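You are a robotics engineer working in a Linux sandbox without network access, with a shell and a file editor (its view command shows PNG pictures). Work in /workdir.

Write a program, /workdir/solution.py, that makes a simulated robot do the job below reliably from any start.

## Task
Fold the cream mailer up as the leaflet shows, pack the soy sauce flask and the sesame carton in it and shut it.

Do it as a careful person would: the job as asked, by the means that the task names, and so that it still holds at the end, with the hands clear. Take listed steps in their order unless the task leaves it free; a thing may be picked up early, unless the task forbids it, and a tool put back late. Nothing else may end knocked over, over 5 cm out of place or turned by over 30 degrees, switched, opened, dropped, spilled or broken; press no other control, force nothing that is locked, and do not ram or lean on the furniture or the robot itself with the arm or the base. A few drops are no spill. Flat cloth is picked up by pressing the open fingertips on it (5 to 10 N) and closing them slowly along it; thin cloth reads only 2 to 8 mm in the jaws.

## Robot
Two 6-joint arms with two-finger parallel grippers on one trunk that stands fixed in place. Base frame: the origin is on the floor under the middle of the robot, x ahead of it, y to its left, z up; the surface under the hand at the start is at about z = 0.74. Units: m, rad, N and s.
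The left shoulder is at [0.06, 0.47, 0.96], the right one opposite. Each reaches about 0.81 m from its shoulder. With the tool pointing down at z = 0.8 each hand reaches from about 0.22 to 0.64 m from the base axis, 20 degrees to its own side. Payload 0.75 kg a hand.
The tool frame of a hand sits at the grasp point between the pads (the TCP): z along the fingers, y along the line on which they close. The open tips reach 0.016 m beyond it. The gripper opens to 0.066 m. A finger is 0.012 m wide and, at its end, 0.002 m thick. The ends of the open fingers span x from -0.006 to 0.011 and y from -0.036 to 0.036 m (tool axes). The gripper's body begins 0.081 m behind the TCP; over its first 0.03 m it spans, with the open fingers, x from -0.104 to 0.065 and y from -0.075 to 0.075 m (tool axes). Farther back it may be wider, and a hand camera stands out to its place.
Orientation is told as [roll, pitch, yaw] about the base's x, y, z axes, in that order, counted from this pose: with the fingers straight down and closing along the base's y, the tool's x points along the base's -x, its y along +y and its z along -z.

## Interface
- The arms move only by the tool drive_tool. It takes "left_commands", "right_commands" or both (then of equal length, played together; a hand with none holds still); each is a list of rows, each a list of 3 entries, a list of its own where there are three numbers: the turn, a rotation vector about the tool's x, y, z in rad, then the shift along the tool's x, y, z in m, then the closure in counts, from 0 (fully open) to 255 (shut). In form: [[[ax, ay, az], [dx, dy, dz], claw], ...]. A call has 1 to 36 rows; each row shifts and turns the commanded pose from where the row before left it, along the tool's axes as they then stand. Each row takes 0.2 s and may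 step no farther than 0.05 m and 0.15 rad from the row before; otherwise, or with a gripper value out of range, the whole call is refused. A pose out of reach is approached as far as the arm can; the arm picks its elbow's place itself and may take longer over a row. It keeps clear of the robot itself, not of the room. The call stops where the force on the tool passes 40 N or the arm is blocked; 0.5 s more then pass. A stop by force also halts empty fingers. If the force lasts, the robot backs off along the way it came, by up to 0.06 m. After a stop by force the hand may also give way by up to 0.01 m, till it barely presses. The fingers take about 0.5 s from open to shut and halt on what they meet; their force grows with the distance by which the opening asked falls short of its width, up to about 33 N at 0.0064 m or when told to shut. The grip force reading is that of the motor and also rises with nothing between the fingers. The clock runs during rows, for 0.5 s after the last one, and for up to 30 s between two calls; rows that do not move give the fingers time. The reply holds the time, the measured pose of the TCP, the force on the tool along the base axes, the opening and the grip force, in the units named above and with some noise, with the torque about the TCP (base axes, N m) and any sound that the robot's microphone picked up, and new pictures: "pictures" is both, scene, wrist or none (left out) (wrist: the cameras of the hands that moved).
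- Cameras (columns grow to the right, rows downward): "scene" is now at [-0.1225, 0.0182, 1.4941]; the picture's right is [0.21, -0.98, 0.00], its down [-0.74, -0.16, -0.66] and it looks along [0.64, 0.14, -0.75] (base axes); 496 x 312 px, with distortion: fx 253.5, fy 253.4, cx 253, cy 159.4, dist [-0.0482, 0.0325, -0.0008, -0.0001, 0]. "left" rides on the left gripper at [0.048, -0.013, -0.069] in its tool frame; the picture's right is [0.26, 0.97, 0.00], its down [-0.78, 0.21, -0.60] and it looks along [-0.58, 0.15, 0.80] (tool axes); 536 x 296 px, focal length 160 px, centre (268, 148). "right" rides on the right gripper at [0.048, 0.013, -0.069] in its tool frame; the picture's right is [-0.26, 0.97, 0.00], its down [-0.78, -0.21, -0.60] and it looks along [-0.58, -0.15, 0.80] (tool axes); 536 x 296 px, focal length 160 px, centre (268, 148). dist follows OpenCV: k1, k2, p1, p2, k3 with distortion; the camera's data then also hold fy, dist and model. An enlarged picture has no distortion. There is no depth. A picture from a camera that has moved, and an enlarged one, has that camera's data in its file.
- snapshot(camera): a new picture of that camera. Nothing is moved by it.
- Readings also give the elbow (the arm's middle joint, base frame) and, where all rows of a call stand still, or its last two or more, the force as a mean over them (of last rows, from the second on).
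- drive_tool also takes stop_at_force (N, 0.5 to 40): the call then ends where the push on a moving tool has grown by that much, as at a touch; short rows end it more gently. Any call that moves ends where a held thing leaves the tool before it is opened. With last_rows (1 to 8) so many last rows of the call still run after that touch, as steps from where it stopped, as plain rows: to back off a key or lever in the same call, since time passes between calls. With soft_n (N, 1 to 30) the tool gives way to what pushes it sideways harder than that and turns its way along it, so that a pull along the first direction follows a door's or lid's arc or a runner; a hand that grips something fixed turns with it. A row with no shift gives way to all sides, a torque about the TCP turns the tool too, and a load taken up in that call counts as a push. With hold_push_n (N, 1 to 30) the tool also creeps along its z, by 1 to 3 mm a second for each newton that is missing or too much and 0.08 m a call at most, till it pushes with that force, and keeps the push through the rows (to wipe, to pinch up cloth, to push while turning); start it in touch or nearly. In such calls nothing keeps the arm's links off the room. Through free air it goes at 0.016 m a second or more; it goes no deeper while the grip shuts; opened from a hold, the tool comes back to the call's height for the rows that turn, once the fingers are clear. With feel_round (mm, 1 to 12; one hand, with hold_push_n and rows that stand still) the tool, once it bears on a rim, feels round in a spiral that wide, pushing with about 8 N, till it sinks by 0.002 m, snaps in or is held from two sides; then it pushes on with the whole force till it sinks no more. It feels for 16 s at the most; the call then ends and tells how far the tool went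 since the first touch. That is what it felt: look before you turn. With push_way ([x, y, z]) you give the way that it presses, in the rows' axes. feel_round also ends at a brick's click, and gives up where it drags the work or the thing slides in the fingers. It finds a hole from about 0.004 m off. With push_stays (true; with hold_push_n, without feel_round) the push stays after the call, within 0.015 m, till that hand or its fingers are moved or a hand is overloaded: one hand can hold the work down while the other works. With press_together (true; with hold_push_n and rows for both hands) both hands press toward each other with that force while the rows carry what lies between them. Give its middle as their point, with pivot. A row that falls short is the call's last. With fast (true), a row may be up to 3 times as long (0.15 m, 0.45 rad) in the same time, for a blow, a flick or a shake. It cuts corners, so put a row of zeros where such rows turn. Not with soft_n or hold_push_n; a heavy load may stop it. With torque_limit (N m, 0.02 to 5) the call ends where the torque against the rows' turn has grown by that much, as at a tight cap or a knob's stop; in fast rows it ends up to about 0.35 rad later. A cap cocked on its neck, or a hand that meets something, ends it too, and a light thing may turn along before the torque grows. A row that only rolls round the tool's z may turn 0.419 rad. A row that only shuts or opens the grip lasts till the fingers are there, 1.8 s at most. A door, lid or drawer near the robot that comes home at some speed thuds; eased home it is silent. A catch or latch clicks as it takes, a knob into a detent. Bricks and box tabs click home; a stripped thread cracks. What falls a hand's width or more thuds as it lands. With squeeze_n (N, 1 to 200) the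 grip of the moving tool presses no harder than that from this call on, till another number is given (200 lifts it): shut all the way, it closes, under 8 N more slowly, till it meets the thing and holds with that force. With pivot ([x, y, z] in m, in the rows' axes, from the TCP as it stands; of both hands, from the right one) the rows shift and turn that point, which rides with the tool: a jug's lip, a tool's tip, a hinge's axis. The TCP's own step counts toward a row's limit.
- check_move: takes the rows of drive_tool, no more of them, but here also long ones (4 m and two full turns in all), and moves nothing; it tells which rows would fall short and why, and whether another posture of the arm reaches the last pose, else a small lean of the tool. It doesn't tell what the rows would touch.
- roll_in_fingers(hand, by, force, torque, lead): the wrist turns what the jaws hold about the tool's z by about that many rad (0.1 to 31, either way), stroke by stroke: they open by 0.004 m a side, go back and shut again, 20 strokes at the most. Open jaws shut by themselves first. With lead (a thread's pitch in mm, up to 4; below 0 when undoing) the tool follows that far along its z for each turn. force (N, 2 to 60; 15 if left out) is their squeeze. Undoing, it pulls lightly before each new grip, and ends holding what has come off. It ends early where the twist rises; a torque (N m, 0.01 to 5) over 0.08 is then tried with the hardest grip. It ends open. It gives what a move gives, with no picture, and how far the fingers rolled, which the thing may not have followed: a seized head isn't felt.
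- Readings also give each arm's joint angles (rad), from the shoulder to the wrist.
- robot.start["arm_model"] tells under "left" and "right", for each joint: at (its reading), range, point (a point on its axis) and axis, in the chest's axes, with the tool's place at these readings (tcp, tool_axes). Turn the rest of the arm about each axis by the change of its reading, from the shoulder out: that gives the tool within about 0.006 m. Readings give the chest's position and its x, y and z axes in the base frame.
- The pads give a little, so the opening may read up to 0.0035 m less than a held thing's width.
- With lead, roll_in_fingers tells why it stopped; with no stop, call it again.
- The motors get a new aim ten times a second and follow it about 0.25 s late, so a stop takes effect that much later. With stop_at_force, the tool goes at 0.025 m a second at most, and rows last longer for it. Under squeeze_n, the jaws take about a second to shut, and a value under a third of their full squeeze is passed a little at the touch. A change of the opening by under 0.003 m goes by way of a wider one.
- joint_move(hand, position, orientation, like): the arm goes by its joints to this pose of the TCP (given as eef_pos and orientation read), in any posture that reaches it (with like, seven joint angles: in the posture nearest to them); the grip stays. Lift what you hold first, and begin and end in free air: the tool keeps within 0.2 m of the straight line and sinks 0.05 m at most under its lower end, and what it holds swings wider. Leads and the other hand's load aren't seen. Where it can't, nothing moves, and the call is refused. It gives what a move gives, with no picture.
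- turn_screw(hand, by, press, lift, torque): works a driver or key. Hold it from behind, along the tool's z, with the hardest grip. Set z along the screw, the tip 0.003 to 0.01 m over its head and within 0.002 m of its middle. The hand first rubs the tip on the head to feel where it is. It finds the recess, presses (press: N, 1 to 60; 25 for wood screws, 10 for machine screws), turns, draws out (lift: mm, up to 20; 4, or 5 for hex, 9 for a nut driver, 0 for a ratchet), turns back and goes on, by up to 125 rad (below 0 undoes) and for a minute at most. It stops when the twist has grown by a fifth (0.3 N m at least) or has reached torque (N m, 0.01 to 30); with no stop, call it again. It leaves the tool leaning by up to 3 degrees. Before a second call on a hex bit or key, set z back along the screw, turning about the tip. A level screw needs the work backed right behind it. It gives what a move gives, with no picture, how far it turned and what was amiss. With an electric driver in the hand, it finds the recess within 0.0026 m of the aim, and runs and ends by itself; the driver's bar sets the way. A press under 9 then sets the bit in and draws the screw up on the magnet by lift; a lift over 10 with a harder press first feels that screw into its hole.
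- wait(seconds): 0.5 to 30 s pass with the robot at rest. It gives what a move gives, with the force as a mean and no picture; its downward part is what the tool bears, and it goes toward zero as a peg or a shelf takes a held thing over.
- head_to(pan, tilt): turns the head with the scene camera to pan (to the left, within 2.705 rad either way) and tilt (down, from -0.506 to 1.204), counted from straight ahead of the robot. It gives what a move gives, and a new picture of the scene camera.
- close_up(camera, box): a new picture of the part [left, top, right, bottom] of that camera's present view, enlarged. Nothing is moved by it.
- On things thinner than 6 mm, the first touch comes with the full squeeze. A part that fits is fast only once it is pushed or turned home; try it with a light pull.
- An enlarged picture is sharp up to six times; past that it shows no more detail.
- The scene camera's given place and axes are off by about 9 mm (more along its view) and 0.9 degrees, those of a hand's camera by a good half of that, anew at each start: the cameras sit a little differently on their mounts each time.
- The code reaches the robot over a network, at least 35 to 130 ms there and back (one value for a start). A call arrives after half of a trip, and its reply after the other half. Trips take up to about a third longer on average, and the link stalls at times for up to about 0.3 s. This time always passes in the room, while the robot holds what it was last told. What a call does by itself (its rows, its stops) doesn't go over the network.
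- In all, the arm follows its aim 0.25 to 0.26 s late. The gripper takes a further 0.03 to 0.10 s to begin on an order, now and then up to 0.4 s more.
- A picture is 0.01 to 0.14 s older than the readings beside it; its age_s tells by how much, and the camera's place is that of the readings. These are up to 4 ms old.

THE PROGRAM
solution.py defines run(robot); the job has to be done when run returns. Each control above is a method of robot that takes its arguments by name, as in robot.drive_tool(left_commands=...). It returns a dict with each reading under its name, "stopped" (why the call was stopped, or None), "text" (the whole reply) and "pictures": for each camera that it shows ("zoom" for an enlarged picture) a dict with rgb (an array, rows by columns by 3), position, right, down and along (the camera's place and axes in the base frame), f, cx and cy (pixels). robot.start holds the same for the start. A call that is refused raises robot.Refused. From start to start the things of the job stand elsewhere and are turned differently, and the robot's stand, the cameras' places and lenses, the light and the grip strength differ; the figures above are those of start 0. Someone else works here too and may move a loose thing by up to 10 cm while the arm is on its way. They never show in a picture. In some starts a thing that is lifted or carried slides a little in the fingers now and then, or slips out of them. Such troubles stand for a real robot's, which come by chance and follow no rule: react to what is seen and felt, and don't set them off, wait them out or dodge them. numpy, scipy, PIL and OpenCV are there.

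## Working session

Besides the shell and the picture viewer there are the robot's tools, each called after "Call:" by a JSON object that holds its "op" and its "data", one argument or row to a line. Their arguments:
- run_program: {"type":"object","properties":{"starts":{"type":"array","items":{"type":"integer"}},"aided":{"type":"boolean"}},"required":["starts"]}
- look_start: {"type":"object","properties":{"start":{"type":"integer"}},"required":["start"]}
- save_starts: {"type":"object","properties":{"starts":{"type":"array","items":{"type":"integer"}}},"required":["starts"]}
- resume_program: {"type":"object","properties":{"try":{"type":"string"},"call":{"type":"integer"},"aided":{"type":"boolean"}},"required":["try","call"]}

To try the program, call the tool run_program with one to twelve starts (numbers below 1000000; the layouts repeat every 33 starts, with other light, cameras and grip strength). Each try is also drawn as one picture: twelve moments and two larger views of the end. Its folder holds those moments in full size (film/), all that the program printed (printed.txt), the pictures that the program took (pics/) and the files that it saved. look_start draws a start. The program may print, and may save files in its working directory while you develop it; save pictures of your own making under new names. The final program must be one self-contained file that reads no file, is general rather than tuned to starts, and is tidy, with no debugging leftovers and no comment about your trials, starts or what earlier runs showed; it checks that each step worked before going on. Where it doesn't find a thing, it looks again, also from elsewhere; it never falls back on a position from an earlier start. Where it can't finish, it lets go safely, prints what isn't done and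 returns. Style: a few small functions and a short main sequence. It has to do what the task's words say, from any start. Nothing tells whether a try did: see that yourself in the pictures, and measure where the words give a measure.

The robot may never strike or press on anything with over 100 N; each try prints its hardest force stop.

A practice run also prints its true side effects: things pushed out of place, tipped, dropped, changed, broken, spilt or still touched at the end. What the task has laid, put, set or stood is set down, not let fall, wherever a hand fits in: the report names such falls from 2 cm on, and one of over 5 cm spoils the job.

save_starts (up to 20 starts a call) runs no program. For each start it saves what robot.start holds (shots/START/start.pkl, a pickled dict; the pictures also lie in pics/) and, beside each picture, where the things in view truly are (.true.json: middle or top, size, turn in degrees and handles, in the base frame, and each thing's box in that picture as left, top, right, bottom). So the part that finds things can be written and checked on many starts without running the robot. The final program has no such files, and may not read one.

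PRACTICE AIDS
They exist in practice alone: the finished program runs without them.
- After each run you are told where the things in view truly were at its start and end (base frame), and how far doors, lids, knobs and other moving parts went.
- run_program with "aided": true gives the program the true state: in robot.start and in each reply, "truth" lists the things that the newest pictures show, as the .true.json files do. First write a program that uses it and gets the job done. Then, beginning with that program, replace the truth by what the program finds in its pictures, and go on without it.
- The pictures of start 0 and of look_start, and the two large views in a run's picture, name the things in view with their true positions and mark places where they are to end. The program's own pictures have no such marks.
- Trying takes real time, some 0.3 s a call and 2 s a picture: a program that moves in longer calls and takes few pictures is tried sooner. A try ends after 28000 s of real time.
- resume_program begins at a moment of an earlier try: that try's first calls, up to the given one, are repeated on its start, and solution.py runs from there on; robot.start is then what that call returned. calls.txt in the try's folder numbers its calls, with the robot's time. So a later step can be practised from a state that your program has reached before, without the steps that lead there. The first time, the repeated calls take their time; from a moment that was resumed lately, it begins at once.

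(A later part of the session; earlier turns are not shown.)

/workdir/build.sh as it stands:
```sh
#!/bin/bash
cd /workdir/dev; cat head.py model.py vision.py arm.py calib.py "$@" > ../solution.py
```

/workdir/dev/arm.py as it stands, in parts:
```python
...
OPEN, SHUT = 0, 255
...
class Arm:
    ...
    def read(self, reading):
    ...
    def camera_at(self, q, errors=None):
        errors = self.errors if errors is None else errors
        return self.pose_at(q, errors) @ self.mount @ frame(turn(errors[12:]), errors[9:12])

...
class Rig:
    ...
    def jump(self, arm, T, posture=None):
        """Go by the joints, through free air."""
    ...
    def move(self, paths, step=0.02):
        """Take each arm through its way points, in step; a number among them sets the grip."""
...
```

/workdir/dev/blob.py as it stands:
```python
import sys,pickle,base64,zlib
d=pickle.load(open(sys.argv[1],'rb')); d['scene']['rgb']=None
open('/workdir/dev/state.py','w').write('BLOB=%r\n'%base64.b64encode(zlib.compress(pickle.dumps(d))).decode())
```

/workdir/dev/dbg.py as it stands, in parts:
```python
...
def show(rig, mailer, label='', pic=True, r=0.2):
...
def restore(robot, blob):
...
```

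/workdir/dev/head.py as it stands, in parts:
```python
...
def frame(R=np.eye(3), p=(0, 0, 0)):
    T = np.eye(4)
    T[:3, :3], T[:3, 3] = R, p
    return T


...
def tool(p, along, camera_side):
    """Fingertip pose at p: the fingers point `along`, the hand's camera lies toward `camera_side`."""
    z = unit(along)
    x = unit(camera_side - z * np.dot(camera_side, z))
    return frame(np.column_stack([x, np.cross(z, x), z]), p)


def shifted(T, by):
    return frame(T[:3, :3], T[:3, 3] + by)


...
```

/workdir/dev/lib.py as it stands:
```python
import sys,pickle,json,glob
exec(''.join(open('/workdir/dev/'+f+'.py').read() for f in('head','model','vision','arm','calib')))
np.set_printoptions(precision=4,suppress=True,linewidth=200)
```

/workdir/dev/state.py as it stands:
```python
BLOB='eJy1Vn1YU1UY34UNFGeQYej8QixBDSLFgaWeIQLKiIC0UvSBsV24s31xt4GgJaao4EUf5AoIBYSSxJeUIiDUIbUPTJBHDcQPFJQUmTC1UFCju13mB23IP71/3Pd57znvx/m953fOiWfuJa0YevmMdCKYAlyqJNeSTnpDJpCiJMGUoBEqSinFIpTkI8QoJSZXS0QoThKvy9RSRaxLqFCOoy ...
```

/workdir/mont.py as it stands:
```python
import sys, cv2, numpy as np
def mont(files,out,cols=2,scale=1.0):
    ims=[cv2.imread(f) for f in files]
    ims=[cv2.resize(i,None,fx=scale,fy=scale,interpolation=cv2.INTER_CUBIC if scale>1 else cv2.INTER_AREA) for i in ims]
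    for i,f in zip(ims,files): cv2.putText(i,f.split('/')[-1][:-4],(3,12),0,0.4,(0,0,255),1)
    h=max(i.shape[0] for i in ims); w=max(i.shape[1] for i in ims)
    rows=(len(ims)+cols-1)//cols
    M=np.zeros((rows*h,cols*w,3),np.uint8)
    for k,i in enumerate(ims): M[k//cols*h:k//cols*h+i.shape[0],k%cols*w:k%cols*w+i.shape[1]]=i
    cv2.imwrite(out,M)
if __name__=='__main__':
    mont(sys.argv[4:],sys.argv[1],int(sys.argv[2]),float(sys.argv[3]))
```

```bash
cd /workdir; cut -c1-170 runs/007_start1/printed.txt | head -9; P=runs/007_start1/pics;  python3 mont.py /tmp/a.png 3 1 $(ls $P/*zoom.png | tail -12 | sed -n '1p;3p;5,10p;12p')
```

```text
above |  @[0.362, 0.128, 0.741] -91.0 0 | L [  0.7 250.2  13.8] [-2.2  0.9  3. ] R [ -2.3 -39.9  15.2] [-5.  -6.4  2.6] ["left joints allow a turn about the tool's z of: 
settled |  @[0.362, 0.128, 0.741] -91.0 0 | L [ -0.  249.5  14.3] [ 1.6  0.  -3.9] R [ -0.1 -38.3  17.2] [-4.6 -6.5  1.5] ["right joints allow a turn about the tool's z o
z 0.006 |  @[0.362, 0.128, 0.741] -91.0 0 | L [  1.1 249.6   5.2] [-3.6  0.7  3.2] R [  1.3 -39.1   8.5] [-3.1 -5.   1.9] ["left joints allow a turn about the tool's z of
z 0.004 |  @[0.362, 0.128, 0.741] -91.0 0 | L [  1.2 249.4   4. ] [-2.2  0.   3.2] R [  1.4 -38.1   6.3] [-2.3 -3.4  3.4] ["left joints allow a turn about the tool's z of
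z 0.002 |  @[0.362, 0.128, 0.741] -91.0 0 | L [  1.6 249.3   2.6] [-1.6 -1.1  3.7] R [  1.  -38.1   4.7] [-2.8 -4.7  2.8] ["left joints allow a turn about the tool's z of
z 0.0 |  @[0.362, 0.128, 0.741] -91.0 0 | L [  1.6 249.2   2. ] [-3.2  0.1  7.6] R [  0.9 -37.9   3. ] [-2.9 -3.7  3.1] ["left joints allow a turn about the tool's z of: 
z -0.002 |  @[0.362, 0.128, 0.741] -91.0 0 | L [  1.8 249.3   1.9] [-4.8  1.9 15.6] R [  0.9 -38.1   1.1] [-4.9 -7.2  5. ] ["left joints allow a turn about the tool's z o
near |  @[0.362, 0.129, 0.741] -91.0 0 | L [  1.7 247.8   1.9] [ 3.1  2.8 -4. ] R [  1.4 -36.7   1.1] [-5.  -7.6  8.2] ["left joints allow a turn about the tool's z of: [
y 0.238 |  @[0.363, 0.13, 0.741] -91.0 0 | L [  0.6 241.    2. ] [ 2.3  3.8 -2.3] R [  1.6 -36.6   1.1] [-5.4 -7.2  7.2] ["left joints allow a turn about the tool's z of:
```

View /tmp/a.png

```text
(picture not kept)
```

```bash
cd /workdir; ls dev runs
cat runs/007_start1/calls.txt | sed -n '36,60p' | tr '\n' ';'; cat dev/dbg.py | head -20
```

```text
dev:
an2.py
arm.py
base.py
blob.py
calib.py
dbg.py
e1.py
e2.py
e3.py
e4.py
e5.py
fit0.py
head.py
lib.py
model.py
state.py
tools.py
vision.py

runs:
002_start0
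003_start0
004_start1
005_start1
005_start8
006_start1
007_start1
36 54.9 s joint_move;37 56.7 s joint_move;38 59.5 s drive_tool;39 59.6 s close_up;40 60.5 s drive_tool;41 61.3 s drive_tool;42 62.0 s drive_tool;43 62.8 s drive_tool;44 63.5 s drive_tool;45 63.6 s close_up;46 64.4 s drive_tool;47 64.4 s close_up;48 65.3 s drive_tool;49 65.3 s close_up;50 66.1 s drive_tool;51 66.2 s close_up;52 66.9 s drive_tool;53 67.0 s close_up;54 67.8 s drive_tool;55 67.8 s close_up;56 68.6 s drive_tool;57 68.6 s close_up;58 69.4 s drive_tool;59 69.4 s close_up;60 70.2 s drive_tool;
import pickle, time
np.set_printoptions(precision=4, suppress=True, linewidth=200)
def show(rig, mailer, label='', pic=True, r=0.2):
    pts = apply(mailer, [(x, y, z) for x in (-0.1, 0.15) for y in (-r, r) for z in (0, 0.1)])
    wide = rig.scene
    pixels = wide.project(pts)
    low, high = pixels.min(0), pixels.max(0)
    size = np.minimum(wide.size * max(((high - low) / wide.size).max(), 1 / 6), wide.size)
    low = np.clip((low + high - size) / 2, 0, wide.size - size)
    rep = rig.robot.close_up(camera='scene', box=np.r_[low, low + size].astype(int).tolist())
    s = ''
    for t in rep.get('truth', []):
        if 'now' in t and abs(t['now']) > 0.5: s += ' %s=%.0f' % (t['name'][13:], t['now'])
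        if t['name'] == 'cream mailer': s += ' @%s %s %s' % (t['centre'], t['yaw'], t['tilt'])
    inv = np.linalg.inv(mailer)
    print(label, '|', s, '| L', (1000 * (inv @ rig.left.pose)[:3, 3]).round(1), rig.left.force, 'R', (1000 * (inv @ rig.right.pose)[:3, 3]).round(1), rig.right.force, sounds(rig))
def sounds(rig):
    return [l for l in rig.reply['text'].split('\n') if not l.startswith(('t:', 'left_', 'right_', 'chest', 'head'))]
def setup(robot):
```

```bash
cd /workdir; sed -i "s/'chest', 'head'))\]/'chest', 'head', 'left joints', 'right joints'))]/" dev/dbg.py
cat >> dev/head.py <<'EOF'

def lean(degrees, toward):
    """A direction that leans this far from straight down, toward the given bearing (degrees)."""
    a, b = np.radians(degrees), np.radians(toward)
    return np.array([np.sin(a) * np.cos(b), np.sin(a) * np.sin(b), -np.cos(a)])

EOF
cat > dev/e6.py <<'EOF'
def run(robot):
    rig, M, d = restore(robot, BLOB)
    L, R = rig.left, rig.right
    hold = lambda z: M @ tool((0.092, -0.05, z), lean(45, 70), np.array([-1.0, 0, 0]))
    lift = lambda y, z, t=45: M @ tool((0.088, y, z), lean(t, -90), np.array([-1.0, 0, 0]))
    rig.jump(L, M @ tool((0.0, 0.25, 0.12), lean(60, -150), np.array([0, 0, 1.0]))); rig.robot.snapshot(camera='left'); print('cam', L.camera_at(L.q).tolist())
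    rig.jump(L, M @ tool((0.1, 0.15, 0.22), lean(30, 180), np.array([0, -1, 0.0]))); rig.robot.snapshot(camera='left'); print('cam', L.camera_at(L.q).tolist())
    rig.jump(R, hold(0.10)); rig.jump(L, lift(0.16, 0.10))
    rig.move({R: [SHUT, hold(0.015), hold(-0.012)], L: [SHUT, lift(0.16, 0.015), lift(0.16, 0.001)]})
    rig.move({L: [lift(0.144, 0.001)]}); show(rig, M, 'in')
    def arc(a, r): 
        b = np.radians(a); return lift(0.095 + r * np.cos(b), 0.0015 + r * np.sin(b), 45 if a < 90 else 45 + (a - 90) * 0.15)
    rig.move({L: [arc(5, 0.049), arc(10, 0.048), arc(20, 0.046)]}); show(rig, M, '20')
    rig.move({L: [arc(30, 0.042), arc(40, 0.04)]}); show(rig, M, '40')
    rig.move({L: [arc(10, 0.042)]}); show(rig, M, 'rel')
    for top in (60, 90, 120, 150, 165):
        rig.move({L: [arc(a, 0.042 if a < 100 else 0.035) for a in range(15, top + 1, 15)]}); show(rig, M, 'to %d' % top)
        rig.move({L: [arc(a, 0.042) for a in range(top - 15, 14, -15)]}); show(rig, M, 'rel')
    rig.robot.wait(seconds=20); show(rig, M, 'wait')
EOF
./build.sh dbg.py state.py e6.py
```

```text
(no output)
```

Call:
{"op": "resume_program", "data": {
  "try": "runs/006_start1",
  "call": 35,
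  "aided": true
}}

```text
start 1: the program ran to its end; ended at 111 s after 37 calls; force stops 0; side effects: mailer back is still touched; picture: runs/008_start1/film.png
truly, at the start (base frame, m): cream mailer middle [0.362, 0.128, 0.741], turned -91.0 degrees; soy sauce flask middle [0.405, -0.341, 0.759], turned 124.0 degrees; cream mailer inside top [0.366, 0.128, 0.743], turned -91.0 degrees; sesame carton middle [0.357, -0.268, 0.758], turned 117.0 degrees; cream mailer front wall middle [0.269, 0.129, 0.741], turned to 0.0 degrees (shut 90.0, open 0.0); cream mailer right outer wall middle [0.36, -0.004, 0.741], turned to -0.0 degrees (shut 90.0, open 0.0); cream mailer back wall middle [0.454, 0.127, 0.741], turned to -0.0 degrees (shut 90.0, open 0.0); cream mailer right front ear middle [0.269, 0.008, 0.741], turned to -0.0 degrees (shut 90.0, open 0.0); cream mailer right wall top middle [0.36, -0.041, 0.741], turned to 0.0 degrees (shut 90.0, open 0.0); cream mailer right back ear middle [0.452, 0.006, 0.741], turned to 0.0 degrees (shut 90.0, open 0.0); cream mailer left outer wall middle [0.363, 0.26, 0.741], turned to -0.0 degrees (shut 90.0, open 0.0); cream mailer left front ear middle [0.272, 0.25, 0.741], turned to -0.0 degrees (shut 90.0, open 0.0); yellow board middle [0.384, -0.304, 0.744], turned 121.0 degrees; cream mailer left back ear middle [0.454, 0.249, 0.741], turned to 0.0 degrees (shut 90.0, open 0.0); cream mailer right inner wall middle [0.36, -0.077, 0.741], turned to 0.0 degrees (shut 90.0, open 0.0); cream mailer left wall top middle [0.363, 0.297, 0.741], turned to 0.0 degrees (shut 90.0, open 0.0)
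truly, at the end (base frame, m): cream mailer middle [0.362, 0.122, 0.742], turned -90.0 degrees; soy sauce flask middle [0.405, -0.341, 0.759], turned 124.0 degrees; cream mailer inside top [0.366, 0.122, 0.743], turned -90.0 degrees; sesame carton middle [0.357, -0.268, 0.758], turned 117.0 degrees; cream mailer left back ear middle [0.453, 0.243, 0.743], turned to 3.5 degrees (shut 90.0, open 0.0); cream mailer back wall middle [0.454, 0.122, 0.741], turned to -0.0 degrees (shut 90.0, open 0.0); cream mailer right back ear middle [0.453, 0.001, 0.742], turned to 0.1 degrees (shut 90.0, open 0.0); cream mailer left wall top middle [0.362, 0.291, 0.742], turned to -0.0 degrees (shut 90.0, open 0.0); cream mailer left outer wall middle [0.362, 0.254, 0.742], turned to 0.0 degrees (shut 90.0, open 0.0); cream mailer lid middle [0.545, 0.122, 0.741], turned to 0.0 degrees (shut 90.0, open 0.0); cream mailer left lid wing middle [0.545, 0.234, 0.742], turned to 0.0 degrees (shut 90.0, open 0.0); cream mailer right lid wing middle [0.546, 0.01, 0.742], turned to 0.1 degrees (shut 90.0, open 0.0); cream mailer left inner wall middle [0.362, 0.327, 0.742], turned to -0.0 degrees (shut 90.0, open 0.0); cream mailer right outer wall middle [0.362, -0.01, 0.742], turned to 0.0 degrees (shut 90.0, open 0.0); cream mailer right wall top middle [0.362, -0.047, 0.742], turned to -0.0 degrees (shut 90.0, open 0.0); cream mailer tuck flap middle [0.632, 0.122, 0.742], turned to -0.0 degrees (shut 90.0, open 0.0)
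truly, parts that move: cream mailer front wall turns from 90 (shut) to 0 (open) degrees: 0 at the start, 0 to 0 on the way, 0 at the end; cream mailer right outer wall turns from 90 (shut) to 0 (open) degrees: -0 at the start, -0 to -0 on the way, 0 at the end; cream mailer back wall turns from 90 (shut) to 0 (open) degrees: -0 at the start, -0 to -0 on the way, -0 at the end; cream mailer right front ear turns from 90 (shut) to 0 (open) degrees: -0 at the start, -0 to -0 on the way, -0 at the end; cream mailer right wall top turns from 90 (shut) to 0 (open) degrees: 0 at the start, 0 to 0 on the way, -0 at the end; cream mailer right back ear turns from 90 (shut) to 0 (open) degrees: 0 at the start, 0 to 0.1 on the way, 0.1 at the end; cream mailer left outer wall turns from 90 (shut) to 0 (open) degrees: -0 at the start, -0 to -0 on the way, 0 at the end; cream mailer left front ear turns from 90 (shut) to 0 (open) degrees: -0 at the start, -0 to -0 on the way, -0 at the end
0385940461056, 0.6346511031111187, -0.07614209208728846, 0.3839427313314416], [0.22558347710367357, -0.38092782247917817, -0.8966638661834703, 0.9447704062894702], [0.0, 0.0, 0.0, 1.0]]
cam [[-0.8332060066848538, 0.11132762456955728, -0.5416400192304651, 0.5224498873994329], [-0.2652892223213512, 0.7789548074636017, 0.5681998208812422, 0.225248880606821], [0.485169433233805, 0.617118763235281, -0.6194958055697757, 1.0235342662535623], [0.0, 0.0, 0.0, 1.0]]
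in |  @[0.362, 0.128, 0.741] -90.0 0 | L [ 93.  151.6   2. ] [-2.4  4.6  6.1] R [ 97.  -43.6   2.3] [-5.  -5.7 10.4] []
20 |  @[0.361, 0.126, 0.741] -90.0 0 left back ear=14 | L [ 91.5 148.5  14.8] [ 4.6  3.8 -6.4] R [ 97.5 -43.7   2.3] [-2.7 -3.   9.1] []
40 |  @[0.362, 0.122, 0.741] -90.0 0 left back ear=4 | L [ 85.3 125.2  25.5] [ 1.4 -0.5 -5.2] R [ 98.9 -44.2   2.2] [-2.8 -2.   7.7] []
rel |  @[0.362, 0.122, 0.741] -90.0 0 left back ear=4 | L [ 88.1 134.8  10. ] [-4.5  1.2  2.9] R [ 99.  -44.2   2.1] [-1.4 -2.   9.4] []
to 60 |  @[0.362, 0.122, 0.742] -90.0 0 left back ear=4 | L [ 87.3 115.6  38.2] [ 1.   0.9 -3. ] R [ 99.  -44.1   2.1] [-1.3 -2.8  8.3] []
rel |  @[0.362, 0.122, 0.742] -90.0 0 left back ear=4 | L [ 86.4 135.1  12.1] [-4.3  0.4  3. ] R [ 99.  -44.1   2.1] [-2.1 -2.2  9. ] []
to 90 |  @[0.362, 0.122, 0.741] -90.0 0 left back ear=4 | L [88.8 94.1 44.6] [-0.1  0.1 -3.3] R [ 99.1 -44.    2.1] [-1.4 -2.4  7.6] []
rel |  @[0.362, 0.122, 0.741] -90.0 0 left back ear=4 | L [ 87.4 134.8  11.9] [-2.9  0.1  2.4] R [ 99.1 -44.    2.1] [-2.  -1.8  9.1] []
to 120 |  @[0.362, 0.122, 0.741] -90.0 0 left back ear=4 | L [89.7 78.1 33.6] [-3.9  1.3  2.8] R [ 99.1 -43.9   2.1] [-2.1 -1.5  8.5] []
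rel |  @[0.362, 0.122, 0.741] -90.0 0 left back ear=4 | L [ 87.5 135.1  12.5] [-4.1  1.   2.1] R [ 99.2 -43.9   2.1] [-1.5 -1.6  8.2] []
to 150 |  @[0.362, 0.122, 0.741] -90.0 0 left back ear=4 | L [89.6 63.1 20. ] [-4.4  1.8  3.3] R [ 99.2 -43.8   2.1] [-1.3 -1.   8.1] []
rel |  @[0.362, 0.122, 0.741] -90.0 0 left back ear=4 | L [ 86.9 134.9  12.8] [-3.4  0.9  3.4] R [ 99.2 -43.8   2.1] [-1.8 -1.5  7.6] []
to 165 |  @[0.362, 0.122, 0.741] -90.0 0 left back ear=4 | L [89.2 60.5 13.4] [-4.4  1.5  6. ] R [ 99.3 -43.7   2.1] [-1.1  0.1  7.2] []
rel |  @[0.362, 0.122, 0.741] -90.0 0 left back ear=4 | L [ 86.7 134.8  12.7] [-4.5  0.9  3.1] R [ 99.3 -43.7   2.1] [-1.2 -1.4  7.6] []
wait |  @[0.362, 0.122, 0.742] -90.0 0 left back ear=4 | L [ 86.7 134.8  12.7] [-4.5  0.9  3.1] R [ 99.3 -43.7   2.1] [-1.2 -1.4  7.6] []
```

```bash
cd /workdir; head -2 runs/008_start1/printed.txt; P=runs/008_start1/pics;  python3 mont.py /tmp/a.png 2 1.5 $(ls $P/*left.png | tail -2)
```

```text
cam [[-0.5980733531310398, 0.6723927210946831, -0.43611499961991995, 0.4151543993835265], [0.7690385940461056, 0.6346511031111187, -0.07614209208728846, 0.3839427313314416], [0.22558347710367357, -0.38092782247917817, -0.8966638661834703, 0.9447704062894702], [0.0, 0.0, 0.0, 1.0]]
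cam [[-0.8332060066848538, 0.11132762456955728, -0.5416400192304651, 0.5224498873994329], [-0.2652892223213512, 0.7789548074636017, 0.5681998208812422, 0.225248880606821], [0.485169433233805, 0.617118763235281, -0.6194958055697757, 1.0235342662535623], [0.0, 0.0, 0.0, 1.0]]
```

View /tmp/a.png

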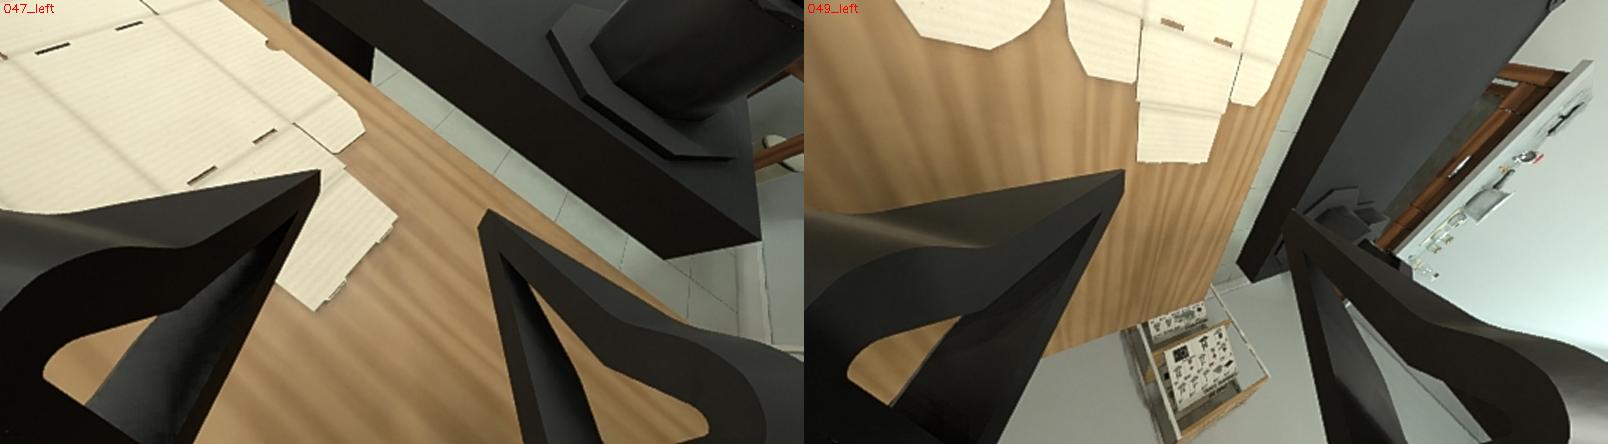

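```bash
cd /workdir; python3 - <<'EOF'
import numpy as np
np.set_printoptions(precision=3,suppress=True)
C=[np.array(eval(l[4:])) for l in open('runs/008_start1/printed.txt').read().split('\n')[:2]]
def ray(T,u,v): return T[:3,:3]@[(u/1.5-268)/160,(v/1.5-148)/160,1]
def line(a,b):
    n1=np.cross(ray(C[0],*a[0]),ray(C[0],*a[1])); n2=np.cross(ray(C[1],*b[0]),ray(C[1],*b[1]))
    for y in (0,0.4): print(np.linalg.solve(np.array([n1,n2,[0,1,0]]),[n1@C[0][:3,3],n2@C[1][:3,3],y]))
line([(345,0),(760,240)],[(583,0),(483,215)])
line([(372,45),(665,258)],[(551,0),(433,262)])
for p in [(265,0),(700,330)]:
    d=ray(C[0],*p); print('table edge',C[0][:3,3]+d*(0.74-C[0][2,3])/d[2])
EOF
cat > dev/e6.py <<'EOF'
def run(robot):
    rig, M, d = restore(robot, BLOB)
    L, R = rig.left, rig.right
    hold = lambda z: M @ tool((0.092, -0.05, z), lean(45, 70), np.array([-1.0, 0, 0]))
    lift = lambda y, z, t=55: M @ tool((0.085, y, z), lean(t, -90), np.array([-1.0, 0, 0])) @ frame(p=(0, -0.034, 0))
    rig.jump(R, hold(0.10)); rig.jump(L, lift(0.16, 0.10))
    rig.move({R: [SHUT, hold(0.015), hold(-0.02)], L: [lift(0.16, 0.015), lift(0.16, 0.000)]})
    show(rig, M, 'down')
    rig.move({L: [lift(0.144, 0.000)]}); show(rig, M, 'in')
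    def arc(a, r): 
        b = np.radians(a); return lift(0.095 + r * np.cos(b), 0.0015 + r * np.sin(b), 55)
    rig.move({L: [arc(5, 0.049), arc(10, 0.048), arc(20, 0.046)]}); show(rig, M, '20')
    rig.move({L: [arc(30, 0.042), arc(40, 0.04)]}); show(rig, M, '40')
    rig.move({L: [arc(10, 0.042)]}); show(rig, M, 'rel')
    for top in (60, 90, 120, 150, 165):
        rig.move({L: [arc(a, 0.042 if a < 100 else 0.035) for a in range(15, top + 1, 15)]}); show(rig, M, 'to %d' % top)
        rig.move({L: [arc(a, 0.042) for a in range(top - 15, 14, -15)]}); show(rig, M, 'rel')
    rig.robot.wait(seconds=20); show(rig, M, 'wait')
EOF
./build.sh dbg.py state.py e6.py
```

```text
[-0.061  0.     0.64 ]
[0.039 0.4   0.738]
[0.463 0.    0.971]
[0.268 0.4   0.837]
table edge [0.197 0.049 0.74 ]
table edge [0.187 0.687 0.74 ]
```

Call:
{"op": "resume_program", "data": {
  "try": "runs/006_start1",
  "call": 35,
  "aided": true
}}

```text
start 1: the program ran to its end; ended at 106 s after 34 calls; force stops 0; side effects: mailer back is still touched; mailer left back ear is still touched; picture: runs/009_start1/film.png
truly, at the start (base frame, m): cream mailer middle [0.362, 0.128, 0.741], turned -91.0 degrees; soy sauce flask middle [0.405, -0.341, 0.759], turned 124.0 degrees; cream mailer inside top [0.366, 0.128, 0.743], turned -91.0 degrees; sesame carton middle [0.357, -0.268, 0.758], turned 117.0 degrees; cream mailer front wall middle [0.269, 0.129, 0.741], turned to 0.0 degrees (shut 90.0, open 0.0); cream mailer right outer wall middle [0.36, -0.004, 0.741], turned to -0.0 degrees (shut 90.0, open 0.0); cream mailer back wall middle [0.454, 0.127, 0.741], turned to -0.0 degrees (shut 90.0, open 0.0); cream mailer right front ear middle [0.269, 0.008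, 0.741], turned to -0.0 degrees (shut 90.0, open 0.0); cream mailer right wall top middle [0.36, -0.041, 0.741], turned to 0.0 degrees (shut 90.0, open 0.0); cream mailer right back ear middle [0.452, 0.006, 0.741], turned to 0.0 degrees (shut 90.0, open 0.0); cream mailer left outer wall middle [0.363, 0.26, 0.741], turned to -0.0 degrees (shut 90.0, open 0.0); cream mailer left front ear middle [0.272, 0.25, 0.741], turned to -0.0 degrees (shut 90.0, open 0.0); yellow board middle [0.384, -0.304, 0.744], turned 121.0 degrees; cream mailer left back ear middle [0.454, 0.249, 0.741], turned to 0.0 degrees (shut 90.0, open 0.0); cream mailer right inner wall middle [0.36, -0.077, 0.741], turned to 0.0 degrees (shut 90.0, open 0.0); cream mailer left wall top middle [0.363, 0.297, 0.741], turned to 0.0 degrees (shut 90.0, open 0.0)
truly, at the end (base frame, m): cream mailer middle [0.366, 0.125, 0.742], turned -92.0 degrees; soy sauce flask middle [0.405, -0.341, 0.759], turned 124.0 degrees; cream mailer inside top [0.37, 0.125, 0.743], turned -92.0 degrees; sesame carton middle [0.357, -0.268, 0.758], turned 117.0 degrees; cream mailer left back ear middle [0.461, 0.243, 0.746], turned to 10.6 degrees (shut 90.0, open 0.0); cream mailer back wall middle [0.459, 0.122, 0.741], turned to 0.0 degrees (shut 90.0, open 0.0); cream mailer right back ear middle [0.454, 0.001, 0.742], turned to 0.1 degrees (shut 90.0, open 0.0); cream mailer left outer wall middle [0.37, 0.257, 0.742], turned to 0.0 degrees (shut 90.0, open 0.0); cream mailer left wall top middle [0.371, 0.294, 0.742], turned to -0.0 degrees (shut 90.0, open 0.0); cream mailer lid middle [0.55, 0.12, 0.741], turned to 0.0 degrees (shut 90.0, open 0.0); cream mailer right lid wing middle [0.547, 0.008, 0.742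], turned to 0.1 degrees (shut 90.0, open 0.0); cream mailer left inner wall middle [0.372, 0.33, 0.742], turned to -0.0 degrees (shut 90.0, open 0.0); cream mailer left lid wing middle [0.553, 0.232, 0.742], turned to 0.1 degrees (shut 90.0, open 0.0); cream mailer right outer wall middle [0.363, -0.007, 0.742], turned to 0.0 degrees (shut 90.0, open 0.0); cream mailer right wall top middle [0.362, -0.044, 0.742], turned to -0.0 degrees (shut 90.0, open 0.0); cream mailer left front ear middle [0.278, 0.249, 0.742], turned to -0.0 degrees (shut 90.0, open 0.0)
truly, parts that move: cream mailer front wall turns from 90 (shut) to 0 (open) degrees: 0 at the start, 0 to 0 on the way, 0 at the end; cream mailer right outer wall turns from 90 (shut) to 0 (open) degrees: -0 at the start, -0 to -0 on the way, 0 at the end; cream mailer back wall turns from 90 (shut) to 0 (open) degrees: -0 at the start, -0 to -0 on the way, 0 at the end; cream mailer right front ear turns from 90 (shut) to 0 (open) degrees: -0 at the start, -0 to -0 on the way, -0 at the end; cream mailer right wall top turns from 90 (shut) to 0 (open) degrees: 0 at the start, 0 to 0 on the way, -0 at the end; cream mailer right back ear turns from 90 (shut) to 0 (open) degrees: 0 at the start, 0 to 0.1 on the way, 0.1 at the end; cream mailer left outer wall turns from 90 (shut) to 0 (open) degrees: -0 at the start, -0 to 0.1 on the way, 0 at the end; cream mailer left front ear turns from 90 (shut) to 0 (open) degrees: -0 at the start, -0 to -0 on the way, -0 at the end
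down |  @[0.363, 0.13, 0.742] -90.0 0 | L [ 85.7 139.7  29.7] [-4.2  1.3  5.7] R [ 96.  -40.7   2.1] [-4.5 -3.8 14.7] []
in |  @[0.363, 0.13, 0.742] -90.0 0 | L [ 90.1 136.1  29.5] [-6.6  6.2  8.8] R [ 96.3 -40.5   2. ] [-4.2 -3.1 13.7] []
20 |  @[0.363, 0.129, 0.742] -90.0 0 left back ear=14 | L [ 88.3 131.2  43. ] [ 5.9  3.9 -5.3] R [ 96.4 -40.4   2. ] [-3.1 -3.1 13.4] []
40 |  @[0.364, 0.128, 0.742] -91.0 0 left back ear=26 | L [ 91.5 124.7  53.6] [ 0.2  9.1 -1.5] R [ 98.4 -41.4   2.2] [-1.7 -4.8 13.6] []
rel |  @[0.365, 0.126, 0.742] -91.0 0 left back ear=7 | L [ 92.2 128.   37. ] [-4.5  5.9  4. ] R [ 99.4 -41.9   2.2] [-3.1 -3.1 11.8] []
to 60 |  @[0.365, 0.126, 0.742] -91.0 0 left back ear=46 | L [ 93.  111.8  69.5] [-0.4  8.1  2.8] R [ 99.8 -42.1   2.2] [-1.6 -3.1 11.7] []
rel |  @[0.365, 0.125, 0.742] -91.0 0 left back ear=11 | L [ 91.2 126.8  40.4] [-2.2  5.6  4. ] R [ 99.9 -42.    2.2] [-2.1 -3.3 12.9] []
to 90 |  @[0.366, 0.125, 0.742] -92.0 0 left back ear=37 | L [90.5 74.3 83.6] [-2.8  0.8  1.1] R [100.6 -42.5   2.1] [-3.4 -4.  13.4] []
rel |  @[0.366, 0.125, 0.742] -92.0 0 left back ear=10 | L [ 83.5 115.5  40.2] [-4.3  0.7  3.4] R [100.7 -42.3   2.1] [-3.4 -2.9 12.2] []
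to 120 |  @[0.366, 0.125, 0.742] -92.0 0 left back ear=25 | L [86.  57.6 60.9] [-3.9  1.7  3.4] R [100.7 -42.2   2.1] [-2.9 -3.6 11.9] []
rel |  @[0.366, 0.125, 0.742] -92.0 0 left back ear=10 | L [ 83.1 114.9  40.7] [-4.7 -0.2  3. ] R [100.8 -42.1   2.1] [-1.6 -3.7 11.1] []
to 150 |  @[0.366, 0.125, 0.742] -92.0 0 left back ear=24 | L [85.7 44.7 47.9] [-4.4  1.7  3.6] R [100.8 -42.1   2.1] [-2.2 -2.6 11.9] []
rel |  @[0.366, 0.125, 0.742] -92.0 0 left back ear=9 | L [ 84.1 114.5  39.6] [-4.8  0.7  3.6] R [100.8 -42.    2.1] [-2.1 -2.7 10.7] []
to 165 |  @[0.366, 0.125, 0.742] -92.0 0 left back ear=23 | L [84.1 41.6 39.7] [-4.2  1.2  3.8] R [101.  -41.9   2.3] [-2.6 -2.9 11.4] []
rel |  @[0.366, 0.125, 0.742] -92.0 0 left back ear=11 | L [ 82.7 115.1  41.5] [-4.7  0.5  2.3] R [101.  -41.9   2.3] [-1.7 -2.9 11.5] []
wait |  @[0.366, 0.125, 0.742] -92.0 0 left back ear=11 | L [ 82.7 115.1  41.5] [-4.7  0.5  2.3] R [101.  -41.9   2.3] [-1.7 -2.9 11.5] []
```

```bash
cd /workdir; cat > dev/e6.py <<'EOF'
def run(robot):
    rig, M, d = restore(robot, BLOB)
    L, R = rig.left, rig.right
    hold = lambda z: M @ tool((0.092, -0.05, z), lean(45, 70), np.array([-1.0, 0, 0]))
    lift = lambda y, z, t=55: M @ tool((0.085, y, z), lean(t, -90), np.array([-1.0, 0, 0])) @ frame(p=(0, -0.034, 0))
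    rig.jump(R, hold(0.10)); rig.jump(L, lift(0.16, 0.10))
    rig.move({R: [SHUT, hold(0.015), hold(-0.02)], L: [lift(0.16, 0.015), lift(0.16, 0.001)]})
    def arc(a, r): 
        b = np.radians(a); return lift(0.095 + r * np.cos(b), 0.0015 + r * np.sin(b), 55)
    rig.move({L: [lift(0.146, 0.001), arc(5, 0.050), arc(10, 0.049), arc(20, 0.049), arc(30, 0.049)]}); show(rig, M, '30')
    rig.move({L: [arc(20, 0.07), arc(2, 0.07)]}); show(rig, M, 'rel')
    rig.move({L: [arc(1, 0.04)]}); show(rig, M, 'under')
    for top in (45, 60, 90, 120, 135, 150, 165):
        rig.move({L: [arc(a, 0.04) for a in range(15, top + 1, 15)]}); show(rig, M, 'to %d' % top)
        rig.move({L: [arc(a, 0.04) for a in range(top - 15, 0, -15)] + [arc(4, 0.04)]}); show(rig, M, 'rel')
    rig.robot.wait(seconds=20); show(rig, M, 'wait')
    rig.jump(R, M @ tool((0.0, -0.1, 0.15), lean(45, 70), np.array([-1.0, 0, 0])))
    rig.jump(L, M @ tool((0.0, 0.35, 0.15), lean(10, -90), np.array([-1.0, 0, 0])))
    for z in (0.04, 0.2):
        rig.jump(L, M @ tool((0.05, 0.4, z), lean(20, 180), np.array([1.0, 0, 0]))); rig.robot.snapshot(camera='left'); print('cam', L.camera_at(L.q).tolist())
EOF
./build.sh dbg.py state.py e6.py
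```

```text
(no output)
```

Call:
{"op": "resume_program", "data": {
  "try": "runs/006_start1",
  "call": 35,
  "aided": true
}}

```text
start 1: the program crashed; ended at 118 s after 41 calls; force stops 0; side effects: none; picture: runs/010_start1/film.png
truly, at the start (base frame, m): cream mailer middle [0.362, 0.128, 0.741], turned -91.0 degrees; soy sauce flask middle [0.405, -0.341, 0.759], turned 124.0 degrees; cream mailer inside top [0.366, 0.128, 0.743], turned -91.0 degrees; sesame carton middle [0.357, -0.268, 0.758], turned 117.0 degrees; cream mailer front wall middle [0.269, 0.129, 0.741], turned to 0.0 degrees (shut 90.0, open 0.0); cream mailer right outer wall middle [0.36, -0.004, 0.741], turned to -0.0 degrees (shut 90.0, open 0.0); cream mailer back wall middle [0.454, 0.127, 0.741], turned to -0.0 degrees (shut 90.0, open 0.0); cream mailer right front ear middle [0.269, 0.008, 0.741], turned to -0.0 degrees (shut 90.0, open 0.0); cream mailer right wall top middle [0.36, -0.041, 0.741], turned to 0.0 degrees (shut 90.0, open 0.0); cream mailer right back ear middle [0.452, 0.006, 0.741], turned to 0.0 degrees (shut 90.0, open 0.0); cream mailer left outer wall middle [0.363, 0.26, 0.741], turned to -0.0 degrees (shut 90.0, open 0.0); cream mailer left front ear middle [0.272, 0.25, 0.741], turned to -0.0 degrees (shut 90.0, open 0.0); yellow board middle [0.384, -0.304, 0.744], turned 121.0 degrees; cream mailer left back ear middle [0.454, 0.249, 0.741], turned to 0.0 degrees (shut 90.0, open 0.0); cream mailer right inner wall middle [0.36, -0.077, 0.741], turned to 0.0 degrees (shut 90.0, open 0.0); cream mailer left wall top middle [0.363, 0.297, 0.741], turned to 0.0 degrees (shut 90.0, open 0.0)
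truly, at the end (base frame, m): cream mailer middle [0.363, 0.128, 0.742], turned -90.0 degrees; soy sauce flask middle [0.405, -0.341, 0.759], turned 124.0 degrees; cream mailer inside top [0.367, 0.128, 0.743], turned -90.0 degrees; sesame carton middle [0.357, -0.268, 0.758], turned 117.0 degrees; cream mailer right outer wall middle [0.362, -0.004, 0.742], turned to 0.0 degrees (shut 90.0, open 0.0); cream mailer right wall top middle [0.362, -0.04, 0.742], turned to -0.0 degrees (shut 90.0, open 0.0); cream mailer right front ear middle [0.271, 0.008, 0.742], turned to -0.0 degrees (shut 90.0, open 0.0); cream mailer right inner wall middle [0.362, -0.077, 0.742], turned to -0.0 degrees (shut 90.0, open 0.0); cream mailer right back ear middle [0.453, 0.007, 0.742], turned to 0.1 degrees (shut 90.0, open 0.0); cream mailer front wall middle [0.27, 0.129, 0.742], turned to -0.0 degrees (shut 90.0, open 0.0); cream mailer back wall middle [0.455, 0.128, 0.741], turned to 0.0 degrees (shut 90.0, open 0.0); cream mailer left inner wall middle [0.364, 0.334, 0.742], turned to -0.0 degrees (shut 90.0, open 0.0); cream mailer left wall top middle [0.364, 0.297, 0.742], turned to -0.0 degrees (shut 90.0, open 0.0); cream mailer right lid wing middle [0.546, 0.016, 0.742], turned to 0.1 degrees (shut 90.0, open 0.0); cream mailer left back ear middle [0.454, 0.225, 0.768], turned to 84.6 degrees (shut 90.0, open 0.0); cream mailer lid middle [0.546, 0.127, 0.742], turned to 0.0 degrees (shut 90.0, open 0.0)
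truly, parts that move: cream mailer front wall turns from 90 (shut) to 0 (open) degrees: 0 at the start, 0 to 0 on the way, -0 at the end; cream mailer right outer wall turns from 90 (shut) to 0 (open) degrees: -0 at the start, -0 to -0 on the way, 0 at the end; cream mailer back wall turns from 90 (shut) to 0 (open) degrees: -0 at the start, -0 to -0 on the way, 0 at the end; cream mailer right front ear turns from 90 (shut) to 0 (open) degrees: -0 at the start, -0 to -0 on the way, -0 at the end; cream mailer right wall top turns from 90 (shut) to 0 (open) degrees: 0 at the start, 0 to 0 on the way, -0 at the end; cream mailer right back ear turns from 90 (shut) to 0 (open) degrees: 0 at the start, 0 to 0.1 on the way, 0.1 at the end; cream mailer left outer wall turns from 90 (shut) to 0 (open) degrees: -0 at the start, -0 to 0.1 on the way, 0 at the end; cream mailer left front ear turns from 90 (shut) to 0 (open) degrees: -0 at the start, -0 to -0 on the way, -0 at the end
el |  @[0.363, 0.128, 0.742] -90.0 0 left back ear=28 | L [ 86.2 114.8  33.6] [-4.   1.   3.1] R [ 97.7 -39.8   2.3] [-3.3 -3.5 12.2] []
to 90 |  @[0.363, 0.128, 0.742] -90.0 0 left back ear=92 | L [85.6 77.8 68.9] [ 0.8  1.2 -5.2] R [ 97.8 -39.7   2.3] [-1.7 -2.3 11.9] []
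rel |  @[0.363, 0.128, 0.742] -90.0 0 left back ear=44 | L [ 85.1 114.8  32.8] [-3.7  1.6  1.9] R [ 97.9 -39.8   2.2] [-3.1 -3.1 11.7] []
to 120 |  @[0.363, 0.128, 0.742] -90.0 0 left back ear=122 | L [86.5 57.6 65. ] [-4.3  2.5  3.5] R [ 97.9 -39.7   2.2] [-3.1 -2.3 11.5] []
rel |  @[0.363, 0.128, 0.742] -90.0 0 left back ear=60 | L [ 85.8 113.9  32.9] [-4.1  0.3  4. ] R [ 98.  -39.7   2.2] [-2.5 -2.  11.5] []
to 135 |  @[0.363, 0.128, 0.742] -90.0 0 left back ear=139 | L [87.7 48.6 57.1] [-3.2  2.5  3.8] R [ 98.  -39.5   2.2] [-2.2 -2.1 12.2] []
rel |  @[0.363, 0.128, 0.742] -90.0 0 left back ear=70 | L [ 85.3 114.3  32.2] [-4.3  0.5  3.1] R [ 98.  -39.5   2.2] [-2.8 -1.5 11.8] []
to 150 |  @[0.363, 0.128, 0.742] -90.0 0 left back ear=152 | L [86.6 42.3 50.8] [-4.3  2.4  3.4] R [ 98.1 -39.4   2.2] [-1.8 -1.6 11.5] []
rel |  @[0.363, 0.128, 0.742] -90.0 0 left back ear=77 | L [ 86.3 112.7  31.6] [-4.1  0.6  4.1] R [ 98.1 -39.4   2.2] [-1.8 -2.5 11.4] []
to 165 |  @[0.363, 0.128, 0.742] -90.0 0 left back ear=168 | L [86.7 37.6 41.4] [-4.1  2.8  4. ] R [ 98.3 -39.4   2.2] [-1.1 -2.1 12.2] []
rel |  @[0.363, 0.128, 0.742] -90.0 0 left back ear=86 | L [ 85.2 113.9  32.6] [-3.7  0.7  3. ] R [ 98.3 -39.3   2.2] [-2.1 -2.4 11.7] []
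wait |  @[0.363, 0.128, 0.742] -90.0 0 left back ear=86 | L [ 85.2 113.9  32.6] [-3.7  0.7  3. ] R [ 98.3 -39.3   2.2] [-2.1 -2.4 11.7] []
Traceback (most recent call last):
  File "solution.py", line 598, in run
    rig.jump(L, M @ tool((0.05, 0.4, z), lean(20, 180), np.array([1.0, 0, 0]))); rig.robot.snapshot(camera='left'); print('cam', L.camera_at(L.q).tolist())
    ~~~~~~~~^^^^^^^^^^^^^^^^^^^^^^^^^^^^^^^^^^^^^^^^^^^^^^^^^^^^^^^^^^^^^^^^^^^
  File "solution.py", line 388, in jump
    q = arm.posture(T, arm.q) if posture is None else posture
        ~~~~~~~~~~~^^^^^^^^^^
  File "solution.py", line 346, in posture
    raise Failed(f'the {self.name} arm cannot reach {T[:3, 3].round(3)}')
<run_path>.Failed: the left arm cannot reach [0.417 0.525 0.78 ]
```

```bash
cd /workdir; cut -c1-90 runs/010_start1/printed.txt | head -8; python3 - <<'EOF'
import numpy as np, json, pickle
exec(open('/workdir/dev/lib.py').read())
np.set_printoptions(precision=3,suppress=True)
C=[np.array(eval(l[4:])) for l in open('runs/008_start1/printed.txt').read().split('\n')[:2]]
def ray(T,u,v): return T[:3,:3]@[(u/1.5-268)/160,(v/1.5-148)/160,1]
# edges assumed along y at height z
for name,pts in (('top',[(345,0),(760,240)]),('bottom',[(372,45),(665,258)])):
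  for z in (0.76,0.78,0.80,0.82,0.83,0.84):
    print(name,z,[ (C[0][:3,3]+ray(C[0],*p)*(z-C[0][2,3])/ray(C[0],*p)[2])[:2] for p in pts], 'scene x', -0.12+0.339*(1.496-z)/0.753)
EOF
```

```text
30 |  @[0.363, 0.128, 0.742] -90.0 0 left back ear=26 | L [ 86.  126.   54.2] [ 4.8  2.7 -
rel |  @[0.363, 0.128, 0.742] -90.0 0 left back ear=6 | L [ 85.4 144.8  32.1] [-3.6  0.5  
under |  @[0.363, 0.128, 0.742] -90.0 0 left back ear=12 | L [ 86.2 115.8  30.3] [-3.7  1.
to 45 |  @[0.363, 0.128, 0.742] -90.0 0 left back ear=44 | L [ 83.7 106.1  55.2] [ 5.3 -0.
rel |  @[0.363, 0.128, 0.742] -90.0 0 left back ear=19 | L [ 85.1 114.2  34.2] [-3.6 -0.3 
to 60 |  @[0.363, 0.128, 0.742] -90.0 0 left back ear=60 | L [83.8 98.  61.9] [ 0.4  0.4 -
rel |  @[0.363, 0.128, 0.742] -90.0 0 left back ear=28 | L [ 86.2 114.8  33.6] [-4.   1.  
to 90 |  @[0.363, 0.128, 0.742] -90.0 0 left back ear=92 | L [85.6 77.8 68.9] [ 0.8  1.2 -
top 0.76 [array([0.132, 0.123]), array([0.014, 0.735])] scene x 0.21134661354581674
top 0.78 [array([0.163, 0.151]), array([0.058, 0.697])] scene x 0.2023426294820717
top 0.8 [array([0.193, 0.179]), array([0.101, 0.659])] scene x 0.19333864541832668
top 0.82 [array([0.224, 0.207]), array([0.144, 0.621])] scene x 0.1843346613545817
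top 0.83 [array([0.239, 0.222]), array([0.166, 0.602])] scene x 0.1798326693227092
top 0.84 [array([0.255, 0.236]), array([0.188, 0.583])] scene x 0.17533067729083668
bottom 0.76 [array([0.169, 0.2  ]), array([0.156, 0.609])] scene x 0.21134661354581674
bottom 0.78 [array([0.196, 0.22 ]), array([0.184, 0.585])] scene x 0.2023426294820717
bottom 0.8 [array([0.222, 0.24 ]), array([0.212, 0.561])] scene x 0.19333864541832668
bottom 0.82 [array([0.249, 0.26 ]), array([0.24 , 0.536])] scene x 0.1843346613545817
bottom 0.83 [array([0.262, 0.27 ]), array([0.254, 0.524])] scene x 0.1798326693227092
bottom 0.84 [array([0.276, 0.28 ]), array([0.268, 0.512])] scene x 0.17533067729083668
```

```bash
cd /workdir
cat > dev/e6.py <<'EOF'
def run(robot):
    rig, M, d = restore(robot, BLOB)
    L, R = rig.left, rig.right
    hold = lambda z: M @ tool((0.092, -0.05, z), lean(45, 70), np.array([-1.0, 0, 0]))
    lift = lambda y, z, t=55: M @ tool((0.085, y, z), lean(t, -90), np.array([-1.0, 0, 0])) @ frame(p=(0, -0.034, 0))
    rig.jump(R, hold(0.10)); rig.jump(L, lift(0.16, 0.10))
    rig.move({R: [SHUT, hold(0.015), hold(-0.02)], L: [lift(0.16, 0.015), lift(0.16, 0.001)]})
    def arc(a, r, t=55): 
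        b = np.radians(a); return lift(0.095 + r * np.cos(b), 0.0015 + r * np.sin(b), t)
    rig.move({L: [lift(0.146, 0.001), arc(5, 0.050), arc(10, 0.049), arc(20, 0.049), arc(30, 0.049), arc(20, 0.07), arc(2, 0.07), arc(1, 0.04)]})
    def go(top): rig.move({L: [arc(a, 0.04) for a in range(15, top + 1, 15)]}); show(rig, M, 'to %d' % top)
    def rel(top): rig.move({L: [arc(a, 0.04) for a in range(top - 15, 0, -15)]}); show(rig, M, 'rel')
    go(90); rel(90); go(90); rel(90); go(90); rig.robot.wait(seconds=30); rel(90)
    go(165); rel(165)
    rig.move({L: [arc(20, 0.08), arc(90, 0.08)]})
    def back(a):
        b = np.radians(a); return M @ tool((0.085, 0.095 + 0.04 * np.cos(b), 0.0015 + 0.04 * np.sin(b)), lean(-10, -90), np.array([-1.0, 0, 0]))
    rig.move({L: [(shifted(back(110), (0, 0, 0.05)), SHUT), back(110)]})
    for low in (80, 70, 50, 30, 10):
        rig.move({L: [back(a) for a in range(100, low - 1, -10)]}); show(rig, M, 'back %d' % low)
        rig.move({L: [back(a) for a in range(low, 111, 10)]}); show(rig, M, 'rel')
EOF
./build.sh dbg.py state.py e6.py
```

```text
(no output)
```

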